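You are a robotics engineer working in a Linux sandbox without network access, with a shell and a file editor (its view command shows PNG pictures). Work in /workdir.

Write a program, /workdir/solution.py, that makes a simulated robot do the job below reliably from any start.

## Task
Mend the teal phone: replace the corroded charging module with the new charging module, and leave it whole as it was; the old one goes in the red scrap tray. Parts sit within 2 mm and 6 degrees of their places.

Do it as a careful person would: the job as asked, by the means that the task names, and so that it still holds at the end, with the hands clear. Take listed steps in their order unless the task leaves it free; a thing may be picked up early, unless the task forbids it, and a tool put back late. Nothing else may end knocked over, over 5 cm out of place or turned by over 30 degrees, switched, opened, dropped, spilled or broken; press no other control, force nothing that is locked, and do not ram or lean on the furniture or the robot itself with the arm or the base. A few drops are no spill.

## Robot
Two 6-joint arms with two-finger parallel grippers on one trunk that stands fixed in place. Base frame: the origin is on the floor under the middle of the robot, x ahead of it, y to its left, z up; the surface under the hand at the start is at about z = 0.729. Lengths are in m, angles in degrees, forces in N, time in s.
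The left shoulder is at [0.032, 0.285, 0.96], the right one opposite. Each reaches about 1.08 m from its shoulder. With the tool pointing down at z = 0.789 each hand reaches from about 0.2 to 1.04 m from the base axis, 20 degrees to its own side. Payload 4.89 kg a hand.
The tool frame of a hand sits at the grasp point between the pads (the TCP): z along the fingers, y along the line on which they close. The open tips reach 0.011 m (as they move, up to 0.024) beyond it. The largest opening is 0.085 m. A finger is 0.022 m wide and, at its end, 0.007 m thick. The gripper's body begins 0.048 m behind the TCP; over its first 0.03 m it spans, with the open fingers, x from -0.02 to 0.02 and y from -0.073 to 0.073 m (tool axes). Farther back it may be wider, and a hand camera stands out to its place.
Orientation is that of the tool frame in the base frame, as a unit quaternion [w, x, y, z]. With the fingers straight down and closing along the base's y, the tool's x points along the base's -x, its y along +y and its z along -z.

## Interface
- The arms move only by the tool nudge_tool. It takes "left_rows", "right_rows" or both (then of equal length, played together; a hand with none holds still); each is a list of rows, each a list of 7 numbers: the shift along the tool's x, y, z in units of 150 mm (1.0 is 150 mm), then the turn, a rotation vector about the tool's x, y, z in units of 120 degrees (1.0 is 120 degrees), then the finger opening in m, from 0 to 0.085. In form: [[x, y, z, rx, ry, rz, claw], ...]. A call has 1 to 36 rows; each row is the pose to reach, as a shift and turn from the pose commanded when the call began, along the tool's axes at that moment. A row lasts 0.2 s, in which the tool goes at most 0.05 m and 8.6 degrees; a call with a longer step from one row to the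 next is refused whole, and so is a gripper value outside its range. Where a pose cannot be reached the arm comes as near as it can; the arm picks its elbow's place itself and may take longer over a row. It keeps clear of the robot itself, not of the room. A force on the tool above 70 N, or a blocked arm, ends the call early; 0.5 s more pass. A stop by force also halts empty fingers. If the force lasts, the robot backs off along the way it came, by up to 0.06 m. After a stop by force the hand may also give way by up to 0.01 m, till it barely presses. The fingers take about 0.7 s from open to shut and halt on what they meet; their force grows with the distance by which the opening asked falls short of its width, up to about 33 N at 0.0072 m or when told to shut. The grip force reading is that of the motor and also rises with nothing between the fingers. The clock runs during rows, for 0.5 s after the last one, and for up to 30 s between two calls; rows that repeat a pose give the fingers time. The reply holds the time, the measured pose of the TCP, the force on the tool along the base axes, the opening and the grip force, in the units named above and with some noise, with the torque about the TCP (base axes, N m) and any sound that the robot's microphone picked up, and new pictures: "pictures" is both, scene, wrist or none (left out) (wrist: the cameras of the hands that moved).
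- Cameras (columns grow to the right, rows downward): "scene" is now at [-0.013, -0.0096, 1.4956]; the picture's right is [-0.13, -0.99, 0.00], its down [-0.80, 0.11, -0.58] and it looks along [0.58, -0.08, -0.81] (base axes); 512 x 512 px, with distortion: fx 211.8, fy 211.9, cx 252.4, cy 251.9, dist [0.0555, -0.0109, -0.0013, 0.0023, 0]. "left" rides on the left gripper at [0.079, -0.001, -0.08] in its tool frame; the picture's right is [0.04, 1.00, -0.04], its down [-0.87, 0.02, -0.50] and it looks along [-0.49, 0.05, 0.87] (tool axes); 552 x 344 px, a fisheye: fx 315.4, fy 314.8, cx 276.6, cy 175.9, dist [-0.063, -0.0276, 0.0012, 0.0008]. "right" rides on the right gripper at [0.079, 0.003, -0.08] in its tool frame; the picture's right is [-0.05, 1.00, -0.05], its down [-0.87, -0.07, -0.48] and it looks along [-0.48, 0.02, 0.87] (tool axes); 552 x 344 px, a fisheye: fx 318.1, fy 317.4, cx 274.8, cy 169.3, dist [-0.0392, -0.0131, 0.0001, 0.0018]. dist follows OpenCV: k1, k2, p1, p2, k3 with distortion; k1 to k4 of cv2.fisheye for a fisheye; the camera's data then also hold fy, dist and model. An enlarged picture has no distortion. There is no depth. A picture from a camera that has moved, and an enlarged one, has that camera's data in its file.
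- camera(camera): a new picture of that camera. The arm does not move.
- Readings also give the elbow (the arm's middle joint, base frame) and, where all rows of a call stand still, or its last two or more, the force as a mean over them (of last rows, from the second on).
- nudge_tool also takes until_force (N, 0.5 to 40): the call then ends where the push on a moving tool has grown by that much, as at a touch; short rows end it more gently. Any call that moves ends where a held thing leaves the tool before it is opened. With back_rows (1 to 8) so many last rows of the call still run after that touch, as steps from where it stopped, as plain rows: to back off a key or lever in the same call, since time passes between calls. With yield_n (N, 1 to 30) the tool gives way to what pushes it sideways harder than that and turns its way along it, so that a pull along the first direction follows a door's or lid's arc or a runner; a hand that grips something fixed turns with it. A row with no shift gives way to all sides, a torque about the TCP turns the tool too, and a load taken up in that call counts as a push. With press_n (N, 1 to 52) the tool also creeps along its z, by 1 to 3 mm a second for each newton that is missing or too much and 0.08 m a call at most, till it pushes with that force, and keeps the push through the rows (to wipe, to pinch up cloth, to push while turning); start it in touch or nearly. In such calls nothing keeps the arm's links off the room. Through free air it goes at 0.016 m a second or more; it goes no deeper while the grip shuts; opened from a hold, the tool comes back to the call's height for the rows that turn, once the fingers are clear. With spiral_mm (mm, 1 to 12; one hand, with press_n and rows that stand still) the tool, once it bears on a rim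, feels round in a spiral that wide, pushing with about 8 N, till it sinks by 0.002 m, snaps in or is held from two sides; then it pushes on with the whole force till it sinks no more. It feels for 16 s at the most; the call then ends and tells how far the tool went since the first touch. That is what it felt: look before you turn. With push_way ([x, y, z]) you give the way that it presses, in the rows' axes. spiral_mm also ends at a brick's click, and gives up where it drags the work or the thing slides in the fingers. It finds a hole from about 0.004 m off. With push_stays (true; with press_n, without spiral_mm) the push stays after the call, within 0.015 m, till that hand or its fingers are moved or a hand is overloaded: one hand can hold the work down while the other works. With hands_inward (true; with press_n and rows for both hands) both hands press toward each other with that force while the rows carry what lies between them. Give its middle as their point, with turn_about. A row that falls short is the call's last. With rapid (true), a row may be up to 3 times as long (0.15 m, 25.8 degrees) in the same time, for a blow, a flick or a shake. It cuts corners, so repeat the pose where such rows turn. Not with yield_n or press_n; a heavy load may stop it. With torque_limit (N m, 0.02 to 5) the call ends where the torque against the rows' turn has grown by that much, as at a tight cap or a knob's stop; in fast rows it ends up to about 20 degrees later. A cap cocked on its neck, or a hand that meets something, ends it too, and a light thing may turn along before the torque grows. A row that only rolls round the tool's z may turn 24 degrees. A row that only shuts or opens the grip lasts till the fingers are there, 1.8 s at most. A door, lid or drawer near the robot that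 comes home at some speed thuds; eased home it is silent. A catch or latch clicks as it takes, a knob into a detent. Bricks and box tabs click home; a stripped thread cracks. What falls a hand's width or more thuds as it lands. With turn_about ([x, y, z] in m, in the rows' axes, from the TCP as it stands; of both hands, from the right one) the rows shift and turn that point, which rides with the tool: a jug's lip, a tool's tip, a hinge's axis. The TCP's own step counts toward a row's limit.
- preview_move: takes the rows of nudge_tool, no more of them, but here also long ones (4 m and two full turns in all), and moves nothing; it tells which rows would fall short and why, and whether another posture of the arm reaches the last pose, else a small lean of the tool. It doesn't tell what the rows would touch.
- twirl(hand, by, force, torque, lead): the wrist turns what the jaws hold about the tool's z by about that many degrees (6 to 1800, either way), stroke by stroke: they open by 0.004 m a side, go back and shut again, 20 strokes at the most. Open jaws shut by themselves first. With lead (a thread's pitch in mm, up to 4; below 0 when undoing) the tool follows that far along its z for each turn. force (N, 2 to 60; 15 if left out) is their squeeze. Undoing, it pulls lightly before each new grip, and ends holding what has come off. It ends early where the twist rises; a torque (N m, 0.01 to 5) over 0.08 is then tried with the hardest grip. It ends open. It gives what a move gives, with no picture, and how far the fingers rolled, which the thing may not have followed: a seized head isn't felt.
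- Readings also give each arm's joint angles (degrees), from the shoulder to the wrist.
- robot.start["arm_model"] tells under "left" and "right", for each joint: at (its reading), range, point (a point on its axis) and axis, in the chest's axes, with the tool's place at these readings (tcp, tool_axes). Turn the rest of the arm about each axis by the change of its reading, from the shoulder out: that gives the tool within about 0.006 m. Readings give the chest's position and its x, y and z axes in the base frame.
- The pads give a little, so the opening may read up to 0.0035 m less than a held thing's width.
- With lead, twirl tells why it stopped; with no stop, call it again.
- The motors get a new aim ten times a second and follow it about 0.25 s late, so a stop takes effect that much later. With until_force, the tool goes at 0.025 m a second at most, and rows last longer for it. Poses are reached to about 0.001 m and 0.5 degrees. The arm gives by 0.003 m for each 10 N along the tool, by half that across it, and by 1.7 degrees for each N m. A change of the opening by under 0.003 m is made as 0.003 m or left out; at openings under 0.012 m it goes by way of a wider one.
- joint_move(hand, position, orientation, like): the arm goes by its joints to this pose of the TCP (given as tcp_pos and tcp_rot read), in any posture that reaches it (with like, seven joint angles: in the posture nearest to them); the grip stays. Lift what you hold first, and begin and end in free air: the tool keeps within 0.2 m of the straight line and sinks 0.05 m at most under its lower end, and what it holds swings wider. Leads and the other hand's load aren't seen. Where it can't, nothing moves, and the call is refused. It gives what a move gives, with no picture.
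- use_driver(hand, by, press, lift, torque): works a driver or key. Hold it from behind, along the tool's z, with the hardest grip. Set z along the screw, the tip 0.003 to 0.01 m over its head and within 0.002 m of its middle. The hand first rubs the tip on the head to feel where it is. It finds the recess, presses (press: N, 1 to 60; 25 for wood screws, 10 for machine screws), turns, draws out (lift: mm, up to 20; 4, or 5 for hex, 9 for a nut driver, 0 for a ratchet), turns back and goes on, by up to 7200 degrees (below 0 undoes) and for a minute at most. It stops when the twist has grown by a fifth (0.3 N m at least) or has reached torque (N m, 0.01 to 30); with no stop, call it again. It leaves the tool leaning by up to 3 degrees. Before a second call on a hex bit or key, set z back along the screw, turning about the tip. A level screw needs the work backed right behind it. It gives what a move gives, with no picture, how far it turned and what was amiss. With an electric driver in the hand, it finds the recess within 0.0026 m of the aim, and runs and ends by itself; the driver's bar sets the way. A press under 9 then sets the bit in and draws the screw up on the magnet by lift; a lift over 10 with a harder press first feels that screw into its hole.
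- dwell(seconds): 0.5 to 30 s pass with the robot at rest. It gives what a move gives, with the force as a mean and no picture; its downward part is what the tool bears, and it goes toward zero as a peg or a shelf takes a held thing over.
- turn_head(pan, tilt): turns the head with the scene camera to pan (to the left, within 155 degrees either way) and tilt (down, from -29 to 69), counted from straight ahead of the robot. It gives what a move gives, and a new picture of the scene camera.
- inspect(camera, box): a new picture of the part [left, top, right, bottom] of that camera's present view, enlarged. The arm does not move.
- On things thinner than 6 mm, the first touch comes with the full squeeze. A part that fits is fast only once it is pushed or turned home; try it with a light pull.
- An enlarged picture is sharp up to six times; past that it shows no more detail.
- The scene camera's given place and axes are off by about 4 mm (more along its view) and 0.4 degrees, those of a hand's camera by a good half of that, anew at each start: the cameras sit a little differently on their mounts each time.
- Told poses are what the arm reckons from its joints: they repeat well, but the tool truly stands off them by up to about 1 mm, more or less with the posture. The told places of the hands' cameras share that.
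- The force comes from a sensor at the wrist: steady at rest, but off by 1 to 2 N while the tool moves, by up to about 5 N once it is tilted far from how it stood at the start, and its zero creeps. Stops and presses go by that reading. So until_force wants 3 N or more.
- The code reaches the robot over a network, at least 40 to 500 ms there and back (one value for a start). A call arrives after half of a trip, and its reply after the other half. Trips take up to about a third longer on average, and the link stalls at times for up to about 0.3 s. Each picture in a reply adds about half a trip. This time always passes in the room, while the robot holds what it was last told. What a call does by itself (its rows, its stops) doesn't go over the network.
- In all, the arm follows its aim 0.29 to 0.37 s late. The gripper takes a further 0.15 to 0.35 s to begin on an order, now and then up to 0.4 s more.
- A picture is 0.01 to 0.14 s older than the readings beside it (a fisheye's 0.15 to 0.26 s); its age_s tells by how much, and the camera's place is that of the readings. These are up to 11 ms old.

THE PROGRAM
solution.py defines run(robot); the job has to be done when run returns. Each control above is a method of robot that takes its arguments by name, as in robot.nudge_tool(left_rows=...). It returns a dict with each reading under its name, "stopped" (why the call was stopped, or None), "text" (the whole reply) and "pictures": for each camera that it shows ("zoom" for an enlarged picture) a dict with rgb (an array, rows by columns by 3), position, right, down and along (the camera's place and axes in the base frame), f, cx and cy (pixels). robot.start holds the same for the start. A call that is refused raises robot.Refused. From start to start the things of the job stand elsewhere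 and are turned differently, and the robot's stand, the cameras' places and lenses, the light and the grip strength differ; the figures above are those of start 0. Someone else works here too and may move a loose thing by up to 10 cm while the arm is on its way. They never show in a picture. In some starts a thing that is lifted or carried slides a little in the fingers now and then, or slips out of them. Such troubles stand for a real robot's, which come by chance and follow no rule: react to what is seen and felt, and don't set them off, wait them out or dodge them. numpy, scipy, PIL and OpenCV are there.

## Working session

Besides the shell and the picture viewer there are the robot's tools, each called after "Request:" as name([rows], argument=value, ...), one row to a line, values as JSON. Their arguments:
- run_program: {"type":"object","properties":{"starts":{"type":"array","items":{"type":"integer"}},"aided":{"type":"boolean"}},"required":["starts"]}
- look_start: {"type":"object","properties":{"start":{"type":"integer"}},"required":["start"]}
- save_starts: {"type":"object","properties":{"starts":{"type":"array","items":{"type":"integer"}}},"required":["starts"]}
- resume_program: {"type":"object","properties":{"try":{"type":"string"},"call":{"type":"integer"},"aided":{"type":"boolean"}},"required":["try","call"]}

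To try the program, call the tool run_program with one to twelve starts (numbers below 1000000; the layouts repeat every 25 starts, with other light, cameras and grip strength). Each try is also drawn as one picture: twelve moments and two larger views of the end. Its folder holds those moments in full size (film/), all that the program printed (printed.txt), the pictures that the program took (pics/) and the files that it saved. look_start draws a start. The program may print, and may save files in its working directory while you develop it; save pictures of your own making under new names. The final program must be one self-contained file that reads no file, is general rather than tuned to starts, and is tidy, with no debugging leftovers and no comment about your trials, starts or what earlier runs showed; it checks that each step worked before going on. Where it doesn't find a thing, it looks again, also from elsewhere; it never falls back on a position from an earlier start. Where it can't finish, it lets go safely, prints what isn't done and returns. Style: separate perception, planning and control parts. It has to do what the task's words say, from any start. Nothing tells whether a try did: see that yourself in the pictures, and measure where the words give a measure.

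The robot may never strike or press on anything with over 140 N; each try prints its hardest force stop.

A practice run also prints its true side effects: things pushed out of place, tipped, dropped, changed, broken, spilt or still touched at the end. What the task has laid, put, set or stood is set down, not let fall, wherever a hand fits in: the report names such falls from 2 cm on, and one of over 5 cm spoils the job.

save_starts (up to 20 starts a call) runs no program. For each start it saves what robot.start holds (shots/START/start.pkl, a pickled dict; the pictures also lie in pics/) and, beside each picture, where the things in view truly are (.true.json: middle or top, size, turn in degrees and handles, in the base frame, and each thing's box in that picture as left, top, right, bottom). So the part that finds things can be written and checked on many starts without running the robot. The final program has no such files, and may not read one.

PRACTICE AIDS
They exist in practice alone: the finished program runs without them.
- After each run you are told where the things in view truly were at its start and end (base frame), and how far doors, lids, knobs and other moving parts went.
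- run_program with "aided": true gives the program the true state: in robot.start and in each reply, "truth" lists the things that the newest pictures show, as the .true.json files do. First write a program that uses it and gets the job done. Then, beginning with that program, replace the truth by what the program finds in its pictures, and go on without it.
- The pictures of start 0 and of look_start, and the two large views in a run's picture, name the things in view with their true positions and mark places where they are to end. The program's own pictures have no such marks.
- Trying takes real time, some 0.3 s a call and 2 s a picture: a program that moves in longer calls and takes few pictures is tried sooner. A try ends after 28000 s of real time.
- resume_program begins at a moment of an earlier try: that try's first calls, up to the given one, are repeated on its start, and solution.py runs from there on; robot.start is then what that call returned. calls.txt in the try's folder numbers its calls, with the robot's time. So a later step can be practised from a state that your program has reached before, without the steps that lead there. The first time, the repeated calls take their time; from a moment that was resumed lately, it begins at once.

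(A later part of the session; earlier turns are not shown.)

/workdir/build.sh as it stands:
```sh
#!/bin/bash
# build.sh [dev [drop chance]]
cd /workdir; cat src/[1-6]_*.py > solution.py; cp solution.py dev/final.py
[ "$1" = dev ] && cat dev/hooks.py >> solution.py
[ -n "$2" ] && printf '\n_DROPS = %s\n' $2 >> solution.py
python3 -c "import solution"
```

View /tmp/o.png

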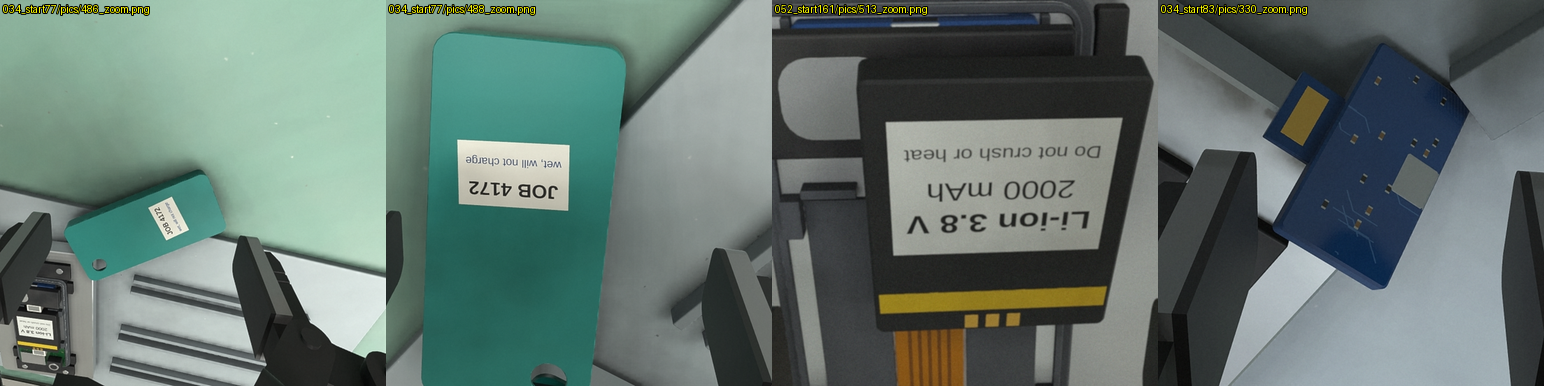

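```bash
cd /workdir; ./build.sh dev; awk 'length>120{print FILENAME": "FNR}' dev/final.py
```

```text
(no output)
```

Request:
run_program(starts=[16,91,42,67,92,47,72,183,263,65])

```text
start 16: the program ran to its end; ended at 593 s after 315 calls; force stops 0; side effects: none; picture: runs/057_start16/film.png
truly, at the start (base frame, m): phone body middle [0.722, 0.098, 0.765], turned -79.0 degrees; charging module middle [0.685, -0.005, 0.751], turned -85.0 degrees; teal back cover middle [0.722, 0.098, 0.769], turned -79.0 degrees; scrap top [0.776, -0.085, 0.745], turned 72.0 degrees; red scrap tray middle [0.776, -0.085, 0.751], turned 72.0 degrees; port repair parts board middle [0.738, 0.127, 0.741], turned -85.0 degrees; phone holder middle [0.722, 0.098, 0.751], turned -79.0 degrees
truly, at the end (base frame, m): phone body middle [0.722, 0.098, 0.765], turned -78.0 degrees; charging module middle [0.674, 0.088, 0.766], turned -79.0 degrees; teal back cover middle [0.722, 0.098, 0.769], turned -79.0 degrees; corroded charging module middle [0.774, -0.09, 0.747], turned 160.0 degrees; scrap top [0.776, -0.085, 0.745], turned 72.0 degrees
The phone is mended and the corroded module lies in the scrap tray.

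start 91: the program ran to its end; ended at 618 s after 313 calls; force stops 0; side effects: none; picture: runs/057_start91/film.png
truly, at the start (base frame, m): phone body middle [0.722, 0.098, 0.765], turned -79.0 degrees; charging module middle [0.685, -0.005, 0.751], turned -85.0 degrees; teal back cover middle [0.722, 0.098, 0.769], turned -79.0 degrees; scrap top [0.776, -0.085, 0.745], turned 72.0 degrees; port repair parts board middle [0.738, 0.127, 0.741], turned -85.0 degrees; phone holder middle [0.722, 0.098, 0.751], turned -79.0 degrees; red scrap tray middle [0.776, -0.085, 0.751], turned 72.0 degrees; port repair leaflet middle [1.013, 0.169, 0.866], turned -86.0 degrees
truly, at the end (base frame, m): phone body middle [0.722, 0.098, 0.765], turned -79.0 degrees; charging module middle [0.674, 0.088, 0.766], turned -79.0 degrees; teal back cover middle [0.722, 0.098, 0.769], turned -79.0 degrees; corroded charging module middle [0.775, -0.089, 0.747], turned 165.0 degrees; scrap top [0.776, -0.085, 0.745], turned 72.0 degrees
The phone is mended and the corroded module lies in the scrap tray.

start 42: the program ran to its end; ended at 627 s after 299 calls; force stops 0; side effects: none; picture: runs/057_start42/film.png
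truly, at the start (base frame, m): phone body middle [0.615, 0.079, 0.754], turned -78.0 degrees; charging module middle [0.584, -0.052, 0.742], turned -93.0 degrees; teal back cover middle [0.615, 0.079, 0.757], turned -78.0 degrees; scrap top [0.652, -0.166, 0.737], turned -170.0 degrees; red scrap tray middle [0.652, -0.166, 0.744], turned -170.0 degrees; port repair leaflet middle [0.906, 0.043, 0.858], turned -88.0 degrees; phone holder middle [0.615, 0.079, 0.742], turned -78.0 degrees; port repair parts board middle [0.642, 0.077, 0.733], turned -88.0 degrees
truly, at the end (base frame, m): phone body middle [0.615, 0.079, 0.754], turned -78.0 degrees; charging module middle [0.573, 0.07, 0.755], turned -78.0 degrees; teal back cover middle [0.615, 0.079, 0.757], turned -78.0 degrees; corroded charging module middle [0.647, -0.161, 0.739], turned 90.0 degrees; scrap top [0.652, -0.166, 0.737], turned -170.0 degrees
The phone is mended and the corroded module lies in the scrap tray.

start 67: the program ran to its end; ended at 670 s after 376 calls; force stops 0; side effects: none; picture: runs/057_start67/film.png
truly, at the start (base frame, m): phone body middle [0.615, 0.079, 0.754], turned -78.0 degrees; charging module middle [0.584, -0.052, 0.742], turned -93.0 degrees; teal back cover middle [0.615, 0.079, 0.757], turned -78.0 degrees; scrap top [0.652, -0.166, 0.737], turned -170.0 degrees; red scrap tray middle [0.652, -0.166, 0.744], turned -170.0 degrees; phone holder middle [0.615, 0.079, 0.742], turned -78.0 degrees; port repair parts board middle [0.642, 0.077, 0.733], turned -88.0 degrees; port repair leaflet middle [0.906, 0.043, 0.858], turned -88.0 degrees
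truly, at the end (base frame, m): phone body middle [0.615, 0.079, 0.754], turned -78.0 degrees; charging module middle [0.573, 0.071, 0.755], turned -78.0 degrees; teal back cover middle [0.615, 0.079, 0.757], turned -79.0 degrees; corroded charging module middle [0.649, -0.166, 0.739], turned -179.0 degrees; scrap top [0.652, -0.166, 0.737], turned -170.0 degrees
Trying again: stopped in row 6 (left hand): the held thing left the tool; the commanded pose is now the measured one
Trying again: the speaker box has tipped in the fingers
The phone is mended and the corroded module lies in the scrap tray.

start 92: the program ran to its end; ended at 552 s after 294 calls; force stops 0; side effects: none; picture: runs/057_start92/film.png
truly, at the start (base frame, m): phone body middle [0.615, 0.079, 0.754], turned -78.0 degrees; charging module middle [0.584, -0.052, 0.742], turned -93.0 degrees; teal back cover middle [0.615, 0.079, 0.757], turned -78.0 degrees; scrap top [0.652, -0.166, 0.737], turned -170.0 degrees; red scrap tray middle [0.652, -0.166, 0.744], turned -170.0 degrees; phone holder middle [0.615, 0.079, 0.742], turned -78.0 degrees; port repair parts board middle [0.642, 0.077, 0.733], turned -88.0 degrees; port repair leaflet middle [0.906, 0.043, 0.858], turned -88.0 degrees
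truly, at the end (base frame, m): phone body middle [0.615, 0.079, 0.754], turned -78.0 degrees; charging module middle [0.573, 0.07, 0.755], turned -78.0 degrees; teal back cover middle [0.615, 0.079, 0.757], turned -78.0 degrees; corroded charging module middle [0.647, -0.161, 0.739], turned 90.0 degrees; scrap top [0.652, -0.166, 0.737], turned -170.0 degrees
Trying again: stopped in row 14 (left hand): the held thing left the tool; the commanded pose is now the measured one
The phone is mended and the corroded module lies in the scrap tray.

start 47: the program ran to its end; ended at 536 s after 298 calls; force stops 0; side effects: none; picture: runs/057_start47/film.png
truly, at the start (base frame, m): phone body middle [0.648, 0.077, 0.768], turned -82.0 degrees; charging module middle [0.602, -0.03, 0.756], turned 86.0 degrees; teal back cover middle [0.648, 0.077, 0.772], turned -82.0 degrees; scrap top [0.712, -0.14, 0.75], turned -55.0 degrees; red scrap tray middle [0.712, -0.14, 0.756], turned -55.0 degrees; phone holder middle [0.648, 0.077, 0.755], turned -82.0 degrees; port repair parts board middle [0.658, 0.107, 0.746], turned -84.0 degrees; port repair leaflet middle [0.929, 0.133, 0.87], turned -82.0 degrees
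truly, at the end (base frame, m): phone body middle [0.649, 0.077, 0.768], turned -82.0 degrees; charging module middle [0.603, 0.071, 0.769], turned -82.0 degrees; teal back cover middle [0.649, 0.077, 0.772], turned -82.0 degrees; corroded charging module middle [0.716, -0.142, 0.752], turned -145.0 degrees; scrap top [0.712, -0.14, 0.75], turned -55.0 degrees
The phone is mended and the corroded module lies in the scrap tray.

start 72: the program ran to its end; ended at 556 s after 299 calls; force stops 0; side effects: none; picture: runs/057_start72/film.png
truly, at the start (base frame, m): phone body middle [0.648, 0.077, 0.768], turned -82.0 degrees; charging module middle [0.602, -0.03, 0.756], turned 86.0 degrees; teal back cover middle [0.648, 0.077, 0.772], turned -82.0 degrees; scrap top [0.712, -0.14, 0.75], turned -55.0 degrees; red scrap tray middle [0.712, -0.14, 0.756], turned -55.0 degrees; phone holder middle [0.648, 0.077, 0.755], turned -82.0 degrees; port repair parts board middle [0.658, 0.107, 0.746], turned -84.0 degrees; port repair leaflet middle [0.929, 0.133, 0.87], turned -82.0 degrees
truly, at the end (base frame, m): phone body middle [0.648, 0.077, 0.768], turned -82.0 degrees; charging module middle [0.603, 0.071, 0.769], turned -82.0 degrees; teal back cover middle [0.648, 0.077, 0.772], turned -82.0 degrees; corroded charging module middle [0.715, -0.142, 0.752], turned -145.0 degrees; scrap top [0.712, -0.14, 0.75], turned -55.0 degrees
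The phone is mended and the corroded module lies in the scrap tray.

start 183: the program ran to its end; ended at 630 s after 297 calls; force stops 0; side effects: none; picture: runs/057_start183/film.png
truly, at the start (base frame, m): phone body middle [0.675, -0.054, 0.754], turned -76.0 degrees; charging module middle [0.599, -0.167, 0.741], turned -89.0 degrees; teal back cover middle [0.675, -0.054, 0.758], turned -76.0 degrees; scrap top [0.687, -0.27, 0.735], turned 99.0 degrees; red scrap tray middle [0.687, -0.27, 0.741], turned 99.0 degrees; phone holder middle [0.675, -0.054, 0.741], turned -76.0 degrees; port repair parts board middle [0.671, -0.041, 0.731], turned -93.0 degrees; port repair leaflet middle [0.94, -0.049, 0.856], turned -95.0 degrees
truly, at the end (base frame, m): phone body middle [0.676, -0.054, 0.754], turned -76.0 degrees; charging module middle [0.63, -0.065, 0.755], turned -76.0 degrees; teal back cover middle [0.676, -0.054, 0.758], turned -76.0 degrees; corroded charging module middle [0.688, -0.275, 0.737], turned -170.0 degrees; scrap top [0.688, -0.27, 0.735], turned 99.0 degrees
The phone is mended and the corroded module lies in the scrap tray.

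start 263: the program ran to its end; ended at 595 s after 304 calls; force stops 0; side effects: none; picture: runs/057_start263/film.png
truly, at the start (base frame, m): phone body middle [0.868, 0.13, 0.754], turned -94.0 degrees; charging module middle [0.846, -0.008, 0.743], turned -85.0 degrees; teal back cover middle [0.868, 0.13, 0.757], turned -94.0 degrees; scrap top [0.926, -0.091, 0.737], turned -103.0 degrees
truly, at the end (base frame, m): phone body middle [0.868, 0.13, 0.754], turned -94.0 degrees; charging module middle [0.824, 0.133, 0.755], turned -94.0 degrees; teal back cover middle [0.868, 0.13, 0.757], turned -94.0 degrees; corroded charging module middle [0.933, -0.094, 0.739], turned -60.0 degrees; scrap top [0.926, -0.091, 0.737], turned -103.0 degrees
The phone is mended and the corroded module lies in the scrap tray.

start 65: the program ran to its end; ended at 572 s after 303 calls; force stops 0; side effects: none; picture: runs/057_start65/film.png
truly, at the start (base frame, m): phone body middle [0.785, 0.095, 0.763], turned -92.0 degrees; charging module middle [0.755, -0.059, 0.75], turned -101.0 degrees; teal back cover middle [0.785, 0.095, 0.766], turned -92.0 degrees; scrap top [0.813, -0.172, 0.745], turned 64.0 degrees; red scrap tray middle [0.813, -0.172, 0.751], turned 64.0 degrees; phone holder middle [0.785, 0.095, 0.75], turned -92.0 degrees
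truly, at the end (base frame, m): phone body middle [0.785, 0.095, 0.763], turned -92.0 degrees; charging module middle [0.741, 0.096, 0.763], turned -92.0 degrees; teal back cover middle [0.785, 0.095, 0.766], turned -92.0 degrees; corroded charging module middle [0.814, -0.176, 0.747], turned -66.0 degrees; scrap top [0.813, -0.173, 0.745], turned 64.0 degrees
The phone is mended and the corroded module lies in the scrap tray.
```

```bash
cd /workdir && cat build.sh && ./build.sh && wc solution.py && awk 'length>120' solution.py | wc -l && python3 -m pyflakes solution.py; grep -n -i -E "debug|log\(|open\(|savez|imwrite|truth|start [0-9]|trial|earlier run" solution.py | head -30
```

```text
#!/bin/bash
# build.sh [dev [drop chance]]
cd /workdir; cat src/[1-6]_*.py > solution.py; cp solution.py dev/final.py
[ "$1" = dev ] && cat dev/hooks.py >> solution.py
[ -n "$2" ] && printf '\n_DROPS = %s\n' $2 >> solution.py
python3 -c "import solution" 
 1789 10176 87553 solution.py
0
366:    logs = np.log(np.asarray(rgb, float) + 12)
457:        shade = np.log((rgb.mean(-1) + 12) / (self.light + 12))
485:    smooth = cv2.GaussianBlur(np.log(rgb + 25).astype(np.float32), (0, 0), 1.1)
525:    shade = np.log((first.mean(-1) + 12) / (second.mean(-1) + 12))
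619:    scores = cv2.matchTemplate(np.log(rgb.mean(2) + 12).astype(np.float32), disc, cv2.TM_CCOEFF_NORMED)
python3.13: No module named pyflakes
```

```bash
cd /workdir; ls runs | tail -5
```

```text
057_start65
057_start67
057_start72
057_start91
057_start92
```

```bash
cd /workdir && sed -n 1,480p solution.py
```

```text
"""Mend the teal phone: swap its corroded charging module for the new one.

The hand that has to stretch less takes the phone apart from the top (cover, battery, speaker, link strip), lays the
parts on the bench mat, puts the corroded module in the scrap tray and builds the phone up again round the new one.
Every part is looked at before it is taken and after it is seated, and is pressed till it snaps. One that has been
moved or has slipped is searched for, raked into the open if need be, and turned face up with the other hand's help.

Sections: geometry, what the things look like, perception, planning, control, the job.
Poses are 4 x 4 matrices in metres. A part's frame lies in the middle of its top face with z up; once the part
is fitted, x points to the phone's camera end. The phone's frame lies amid the holder's four screw heads.
"""
from collections import Counter
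from contextlib import contextmanager, nullcontext, suppress
from dataclasses import dataclass, field, replace
from itertools import product

import cv2
import numpy as np
from scipy import fft
from scipy.optimize import least_squares
from scipy.spatial.transform import Rotation

MM = 1e-3


class Setback(Exception):
    """A step went wrong in a way that another attempt may put right."""


class Stray(Setback):
    """A part shows at a place but lies on neither face."""

    def __init__(self, part, place):
        super().__init__(f"the {part.name} does not lie flat")
        self.place = place


def ask(robot, control, **arguments):
    """Call one of the robot's controls; a refusal counts as a setback."""
    try:
        return getattr(robot, control)(**arguments)
    except robot.Refused as refusal:
        raise Setback(f"{control} was refused: {refusal}") from refusal


# ======================================================================================================
# Geometry
# ======================================================================================================

inv = np.linalg.inv


def pose(position=(0, 0, 0), yaw=0.0, pitch=0.0, roll=0.0):
    matrix = np.eye(4)
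    matrix[:3, :3] = Rotation.from_euler("ZYX", [yaw, pitch, roll], degrees=True).as_matrix()
    matrix[:3, 3] = position
    return matrix


def twist(vector):
    """The pose of a shift (first three numbers) and a rotation vector (last three)."""
    matrix = np.eye(4)
    matrix[:3, :3] = Rotation.from_rotvec(vector[3:]).as_matrix()
    matrix[:3, 3] = vector[:3]
    return matrix


def untwist(matrix):
    return np.r_[matrix[:3, 3], Rotation.from_matrix(matrix[:3, :3]).as_rotvec()]


def apply(matrix, points):
    return np.asarray(points, float) @ matrix[:3, :3].T + matrix[:3, 3]


def shifted(matrix, by):
    return pose(by) @ matrix


def raised(matrix, by):
    return shifted(matrix, (0, 0, by))


def at_height(matrix, z):
    return raised(matrix, z - matrix[2, 3])


def yaw_of(matrix):
    return np.degrees(np.arctan2(matrix[1, 0] - matrix[0, 1], matrix[0, 0] + matrix[1, 1]))


def tilt_of(matrix):
    return np.degrees(np.arccos(np.clip(matrix[2, 2], -1, 1)))


def levelled(matrix):
    return pose(matrix[:3, 3], yaw_of(matrix))


def apart(first, second):
    """Level distance between two poses."""
    return np.linalg.norm(first[:2, 3] - second[:2, 3])


def level_move(before, after):
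    """The level turn and shift that best takes some points to others."""
    first, second = ((points - points.mean(0)) @ (1, 1j, 0) for points in (before, after))
    return pose(after.mean(0), np.angle(np.vdot(first, second), deg=True)) @ pose(-before.mean(0))


def wrap(angle):
    return (angle + 180) % 360 - 180


def square(centre, half):
    """Corners of a level square."""
    return np.asarray(centre) + half * np.array([[1, 1, 0], [1, -1, 0], [-1, -1, 0], [-1, 1, 0]])


def outside(points, place, half):
    """How far points lie outside a level rectangle round a pose; negative within it."""
    return (np.abs(apply(inv(levelled(place)), points)[..., :2]) - half).max(-1)


def blocked(points, eye, boxes):
    """Which points are hidden from the eye by axis-parallel boxes, each a (low corner, high corner)."""
    hidden = np.zeros(points.shape[:-1], bool)
    rays = eye - points + 1e-12
    for low, high in boxes:
        first, second = (low - points) / rays, (high - points) / rays
        enter, leave = np.minimum(first, second).max(-1), np.maximum(first, second).min(-1)
        hidden |= (enter < leave) & (leave > 0) & (enter < 1)
    return hidden


# ======================================================================================================
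# What the things look like: millimetres at nominal size; the true size is measured on the holder
# ======================================================================================================

USUAL_SCALE = 0.97

COLOURS = {
    "teal": (35, 115, 120), "blue": (55, 85, 140), "brown": (115, 85, 62), "orange": (205, 122, 42),
    "yellow": (215, 180, 60), "red": (170, 42, 36), "black": (48, 48, 48), "white": (190, 190, 190),
}


@dataclass(frozen=True)
class Block:
    """A box; one without thickness is a print on a face."""
    colour: str
    centre: tuple
    half: tuple
    top: float = 0.0
    thick: float = 0.0
    radius: float = 0.0             # of the corners, seen from above
    bevel: float = 0.0              # radius of the upper and lower edges
    yaw: float = 0.0
    sides: tuple = (0, 1, 2, 3)     # those that show as an edge: +x, +y, -x, -y


@dataclass(frozen=True)
class Hold:
    """A way to take a part or, without depth, to press on it."""
    width: float                    # between the fingers
    depth: float                    # of the fingertips below the part's top
    at: tuple = (0, 0)
    yaw: float = 0.0
    play: float = 7.0               # how much wider than the part the fingers come down
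    tight: bool = False             # the fingers have to find a gap between ribs and go down to its floor
    lean: float = field(default=0.0, compare=False)     # round the line on which the fingers close, to reach farther


@dataclass(frozen=True)
class Part:
    name: str
    blocks: tuple
    seat: tuple                     # x and z of the part's frame in the phone's
    holds: tuple                    # those for which the fingers have room inside the phone
    spare_holds: tuple
    relay: tuple                    # two holds that two hands can have at once, one from each face
    middle: float = 0.0             # the height at which closed fingers meet it to press it home


def module_blocks(board, port):
    return (Block(board, (0, 0), (11.5, 20.9), thick=4.4, radius=1.2, bevel=0.65),
            Block(port, (-7.5, 0), (3.8, 4.15), top=0.15, sides=(0, 1, 3)),
            Block(board, (16.3, 0), (4.5, 7.25), top=-2.65, thick=1.75, sides=(0, 1, 3)),
            Block("yellow", (16.45, 0), (2.45, 5.3), top=-2.65))


COVER_ENDS = (Hold(62.9, 9.0, (-35, 0)), Hold(62.9, 9.0, (35, 0)))
COVER = Part(
    "back cover",
    (Block("teal", (0, 0), (69.0, 31.4), thick=12.2, radius=7.7, bevel=1.0),
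     Block("white", (-23.0, -2.1), (11.65, 18.95), yaw=4.0)),
    seat=(0, 12.7), holds=(Hold(62.9, 9.0),), spare_holds=COVER_ENDS, relay=COVER_ENDS)

BATTERY_SIDES, BATTERY_ENDS = Hold(46.0, 6.0), Hold(58.5, 6.0, yaw=90)
BATTERY = Part(
    "battery",
    (Block("black", (0, 0), (29.25, 23.0), thick=7.6, radius=1.5, bevel=1.15),
     Block("white", (-7.3, 0), (14.75, 18.9)),
     Block("yellow", (20.35, 0), (2.75, 22.05))),
    seat=(-0.9, 10.2), holds=(BATTERY_SIDES,), relay=(BATTERY_SIDES, BATTERY_ENDS),
    spare_holds=(BATTERY_ENDS, replace(BATTERY_SIDES, at=(-20, 0)), replace(BATTERY_ENDS, at=(0, -14)),
                 replace(BATTERY_SIDES, at=(20, 0)), replace(BATTERY_ENDS, at=(0, 14))))

SPEAKER_ENDS, SPEAKER_SIDES = Hold(53.2, 6.2), Hold(22.4, 5.0, yaw=90)
SPEAKER = Part(
    "speaker box",
    (Block("black", (0, 0), (11.2, 26.5), thick=4.4, radius=1.0, bevel=1.05),
     Block("white", (0, -13.6), (7.4, 9.5), radius=5.4),
     Block("black", (0, -25.0), (10.0, 1.3), top=-4.4, thick=4.8, sides=()),
     Block("black", (0, 25.0), (10.0, 1.3), top=-4.4, thick=4.8, sides=())),
    seat=(-52.8, 10.5), holds=(SPEAKER_ENDS,), relay=(SPEAKER_ENDS, SPEAKER_SIDES),
    spare_holds=tuple(replace(SPEAKER_SIDES, at=(0, y)) for y in (0, -16, 16)))

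STRIP_PLUGS = (Hold(14.7, 4.2, (31, 0)), Hold(14.7, 4.2, (-31, 0)))
STRIP = Part(
    "link strip",
    (Block("orange", (0, 0), (30.2, 7.3), top=-6.55, thick=0.9, sides=(1, 3)),
     Block("white", (-34.85, 0), (4.75, 7.35), thick=7.45, bevel=0.5),
     Block("white", (34.85, 0), (4.75, 7.35), thick=7.45, bevel=0.5),
     Block("white", (-34.85, 0), (3.2, 5.8)),
     Block("white", (34.85, 0), (3.2, 5.8))),
    seat=(-0.9, 9.0), holds=(STRIP_PLUGS[0], replace(STRIP_PLUGS[1], at=(-28, 0))), relay=STRIP_PLUGS,
    spare_holds=tuple(Hold(9.5, 5.0, at, yaw=90) for at in product((34.85, -34.85), (5.5, -5.5))), middle=-6.2)

MODULE_ENDS, MODULE_SIDES = Hold(41.8, 3.4, play=5), Hold(23.0, 2.9, yaw=90, play=4, tight=True)
NEW_MODULE = Part(
    "new module", module_blocks("blue", "white"),
    seat=(-52.8, 5.9), holds=(MODULE_ENDS, MODULE_SIDES), relay=(MODULE_ENDS, Hold(32.0, 3.8, (4.5, 0), yaw=90)),
    spare_holds=tuple(Hold(23.0, 3.6, (0, y), yaw=90) for y in (-19, 19)))
OLD_MODULE = replace(NEW_MODULE, name="corroded module", blocks=module_blocks("brown", "brown"),
                     holds=(MODULE_SIDES, replace(MODULE_ENDS, play=3)))

STACK = (STRIP, SPEAKER, BATTERY, COVER)       # what lies over the module, in the order of fitting


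def overturned(part):
    """A part that has rolled onto its face, as a part of its own."""
    height = max(block.thick - block.top for block in part.blocks)
    blocks = tuple(replace(block, top=block.thick - block.top - height) for block in part.blocks if block.thick)
    holds = tuple(replace(hold, depth=0.8 * height) for hold in part.relay)
    return Part(f"overturned {part.name}", blocks, part.seat, holds, spare_holds=(), relay=holds)


UNDERSIDES = {part: overturned(part) for part in (*STACK, OLD_MODULE, NEW_MODULE)}
OTHER_SIDE = {**UNDERSIDES, **{underside: part for part, underside in UNDERSIDES.items()}}

SCREWS = np.array([(x * 80.5, y * 25.1, 0) for x in (-1, 1) for y in (-1, 1)])
SCREW_RADIUS = 3.2
HOLDER_PLATE = Block("white", (0, 0), (100.3, 57.5), top=-4.2, thick=16.8, radius=6.0)
CLOSED_PHONE = (
    HOLDER_PLATE,
    Block("black", (-80.4, 0), (10.8, 35.4), thick=4.0),
    Block("black", (80.4, 0), (10.8, 35.4), thick=4.0),
    *(replace(block, top=COVER.seat[1]) for block in COVER.blocks),
)
PHONE_HALF = (91.2, 35.4)   # with its clamps
BOARD_LEVEL = -21.0         # parts board and bench mat, in the phone's frame
MAT_LEVEL = -28.4
TRAY_HALF = (50.0, 40.0)
TRAY_FLOOR = 4.0            # above the board
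TRAY_HEIGHT = 20.0
PROUD = 1.2                 # a part that lies in its seat stands so much higher till it is pressed home


class Shape:
    """Blocks at their true size, as outline points with normals and as coloured points on the top faces."""

    def __init__(self, blocks, scale=1.0):
        unit = scale * MM
        size = max(np.hypot(*np.add(np.abs(block.centre), block.half)) for block in blocks)
        outline = [(owner, *spot) for owner, block in enumerate(blocks) for spot in self._outline(block, size / 16)]
        self.owners, points, self.normals = map(np.array, zip(*outline))
        self.points = points * unit
        self.radius, self.half = size * unit, np.abs(self.points[:, :2]).max(0)
        self.height = max(block.thick - block.top for block in blocks) * unit
        self.thick, self.bevel = np.array([(block.thick, block.bevel) for block in blocks])[self.owners].T * unit
        self.solids = [self._core(block) * unit for block in blocks if block.thick]
        self.faces = [(block.colour, self._face(block, blocks[i + 1:]) * unit) for i, block in enumerate(blocks)]

    @staticmethod
    def _frame(block):
        return pose((*block.centre, block.top), block.yaw)

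    @staticmethod
    def _core(block):
        half = np.subtract(block.half, 0.1 + 0.3 * max(block.radius, block.bevel))
        skin = 0.1 + 0.3 * block.bevel
        return np.array([[*(block.centre - half), block.top - block.thick + skin],
                         [*(block.centre + half), block.top - skin]])

    @classmethod
    def _outline(cls, block, spacing):
        for side in block.sides:
            frame = cls._frame(block) @ pose(yaw=90 * side)
            out, along = block.half[::-1] if side % 2 else block.half
            straight = along - max(block.radius, 1.0)
            spots = [(out, y, 1, 0) for y in np.linspace(-straight, straight, max(3, round(2 * straight / spacing)))]
            if block.radius > 2:
                spots += [(out + block.radius * (np.cos(a) - 1), along + block.radius * (np.sin(a) - 1),
                           np.cos(a), np.sin(a)) for a in np.radians([18, 36, 54, 72])]
            for x, y, *normal in spots:
                yield apply(frame, (x, y, 0)), frame[:3, :2] @ normal

    @classmethod
    def _face(cls, block, above):
        steps = np.linspace(-0.85, 0.85, 9)
        points = apply(cls._frame(block), [(x * block.half[0], y * block.half[1], 0) for x in steps for y in steps])
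        for other in above:
            bare = (np.abs(apply(inv(cls._frame(other)), points)[:, :2]) > np.add(other.half, 1.0)).any(1)
            points = points[bare] if bare.any() else points
        return points

    def surround(self, margin):
        """Points round the shape, about a margin outside it."""
        return self.points + margin * self.normals

    def outline_from(self, eye):
        """The outline points for an eye in the shape's frame, which of them it sees and which lie at a wall's foot."""
        sight = eye - self.points
        lean = np.arctan2((sight * self.normals).sum(1), sight[:, 2])
        foot = (lean > 0) & (self.thick > 0)
        drop = np.where(foot, self.thick - self.bevel, self.bevel) + self.bevel * np.sin(lean)
        points = self.points - self.normals * (self.bevel * (1 - np.cos(lean)))[:, None] - np.outer(drop, (0, 0, 1))
        return points, ~blocked(points, eye, self.solids), foot


MAX_OPENING = 0.085
FINGER_WIDTH = 0.022


def finger_reach(opening):
    """How far the fingertips stand beyond the grasp point; the linkage pushes them out as it shuts."""
    return np.interp(opening / MM, [0, 8, 15, 25, 35, 45, 55, 65, 75, 85],
                     [24.0, 24.3, 24.3, 23.9, 23.2, 21.8, 20.1, 17.7, 14.6, 11.0]) * MM


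def finger_boxes(opening):
    """Boxes round the pads, links and body of a gripper, in the hand's frame."""
    side, tip = opening / 2 / MM, -finger_reach(opening) / MM
    boxes = [((-38, -45, 48), (38, 45, 150))]
    for x, near, far, low, high in ((12, side - 1, side + 9, tip - 1, tip + 40),
                                    (15, side + 5, side + 24, tip + 14, tip + 60),
                                    (21, side + 5, 75, tip + 36, 90)):
        boxes += [((-x, near, low), (x, far, high)), ((-x, -far, low), (x, -near, high))]
    return np.array(boxes) * MM


# ======================================================================================================
# Perception
# ======================================================================================================

def told_pose(picture):
    """A camera's pose as the robot tells it: x right, y down, z along the view."""
    matrix = pose(picture["position"])
    axes = np.column_stack([picture["right"], picture["down"], picture["along"]])
    matrix[:3, :3] = Rotation.from_matrix(axes).as_matrix()
    return matrix


def chroma(rgb):
    logs = np.log(np.asarray(rgb, float) + 12)
    return logs[..., [0, 2]] - logs[..., [1]]


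class Camera:
    """Takes enlarged pictures of chosen places. It rides on the given hand, or else stands still."""

    def __init__(self, robot, name, picture, hand=None):
        self.robot, self.name, self.lens, self.hand = robot, name, picture, hand
        self.mount = inv(hand.pose) @ told_pose(picture) if hand else told_pose(picture)
        self.correction = np.eye(4)
        self.balance = np.ones(3)

    def pixels(self, points):
        """Where points lie in the camera's own, distorted picture."""
        local = apply(inv(self.hand.pose @ self.mount if self.hand else self.mount), points)
        flat = local[:, :2] / np.maximum(local[:, 2:], 1e-3)
        radius = np.linalg.norm(flat, axis=1, keepdims=True) + 1e-9
        k = self.lens.get("dist", (0, 0))
        if self.lens.get("model") == "fisheye":
            angle = np.arctan(radius)
            flat = flat * angle * (1 + k[0] * angle ** 2 + k[1] * angle ** 4) / radius
        else:
            flat = flat * (1 + k[0] * np.minimum(radius, 1.3) ** 2 + k[1] * np.minimum(radius, 1.3) ** 4)
        return flat * self.lens["f"] + (self.lens["cx"], self.lens["cy"])

    def look(self, points):
        size = np.array(self.lens["rgb"].shape[1::-1])
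        pixels = self.pixels(points)
        low = np.clip(np.floor(pixels.min(0)), 0, size - 24)
        high = np.clip(np.ceil(pixels.max(0)), low + 24, size)
        reply = ask(self.robot, "inspect", camera=self.name, box=[int(v) for v in (*low, *high)])
        return View(reply["pictures"]["zoom"], self)


class View:
    """An enlarged picture, free of distortion, with the camera's place."""

    def __init__(self, picture, camera):
        self.camera = camera
        self.told = told_pose(picture)
        self.focal, self.centre = picture["f"], np.array([picture["cx"], picture["cy"]])
        self.rgb = cv2.GaussianBlur(np.asarray(picture["rgb"], np.float32), (0, 0), 0.8)
        self.light = np.percentile(self.rgb.mean(2), 80)
        self.fingers = (camera.hand.pose, finger_boxes(camera.hand.width)) if camera.hand else None

    @property
    def pose(self):
        return self.told @ self.camera.correction

    @property
    def eye(self):
        return self.pose[:3, 3]

    def project(self, points, correction=None):
        local = apply(inv(self.pose if correction is None else self.told @ correction), points)
        return local[..., :2] / np.maximum(local[..., 2:], 1e-3) * self.focal + self.centre

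    def pixel_size(self, point):
        return apply(inv(self.pose), point)[2] / self.focal

    def slide(self, points, z):
        """The points at height z that look the same as the given ones."""
        return self.eye + (points - self.eye) * (z - self.eye[2]) / (points[..., 2:] - self.eye[2])

    def shows(self, points):
        """Which points lie in the picture and clear of the fingers."""
        pixels = self.project(points)
        seen = ((pixels > 3) & (pixels < np.array(self.rgb.shape[1::-1]) - 4)).all(-1)
        if self.fingers:
            to_hand = inv(self.fingers[0])
            seen &= ~blocked(apply(to_hand, points), apply(to_hand, self.eye), self.fingers[1])
        return seen

    def colours(self, points):
        """The colours seen at a two-dimensional array of points."""
        pixels = self.project(points).astype(np.float32)
        seen = cv2.remap(self.rgb, pixels[..., 0], pixels[..., 1], cv2.INTER_LINEAR, borderMode=cv2.BORDER_REPLICATE)
        return seen * self.camera.balance

    def plan(self, centre, half, step):
        """A level grid of points (rows along x, columns along y) and the colours seen on it."""
        offsets = np.arange(-round(half / step), round(half / step) + 1) * step
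        points = np.stack(np.meshgrid(offsets, offsets, [0.0], indexing="ij"), -1)[:, :, 0] + centre
        return points, self.colours(points)

    def likeness(self, rgb, colour):
        """From 0 to 1, how well colours of this picture pass for a named one, be it paler or deeper."""
        seen, wanted = chroma(rgb), chroma(COLOURS[colour])
        strength = np.clip(seen @ wanted / (wanted @ wanted + 1e-9), 0.6, 1.8)
        miss = np.linalg.norm(seen - strength[..., None] * wanted, axis=-1) / (0.17 + 0.12 * np.linalg.norm(wanted))
        shade = np.log((rgb.mean(-1) + 12) / (self.light + 12))
        darkest, lightest = {"black": (-9, -0.65), "white": (-0.45, 9), "brown": (-1.3, -0.2)}.get(colour, (-1.6, 9))
        return np.exp(-0.5 * (miss ** 2 + ((shade - np.clip(shade, darkest, lightest)) / 0.2) ** 2))

    def colour_match(self, shape, place):
        """How well the picture bears a shape's colours where it would lie."""
        marks = []
        for colour, face in shape.faces:
            points = apply(place, face)
            if (seen := self.shows(points)).any():
                marks.append(self.likeness(self.colours(points[None, seen])[0], colour).mean())
            elif not marks:
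                return 0.0
        return np.sqrt(marks[0] * np.mean(marks))


@dataclass
class Sighting:
    pose: np.ndarray
    score: float


def best(sightings):
    return max(sightings, key=lambda sighting: sighting.score)
```

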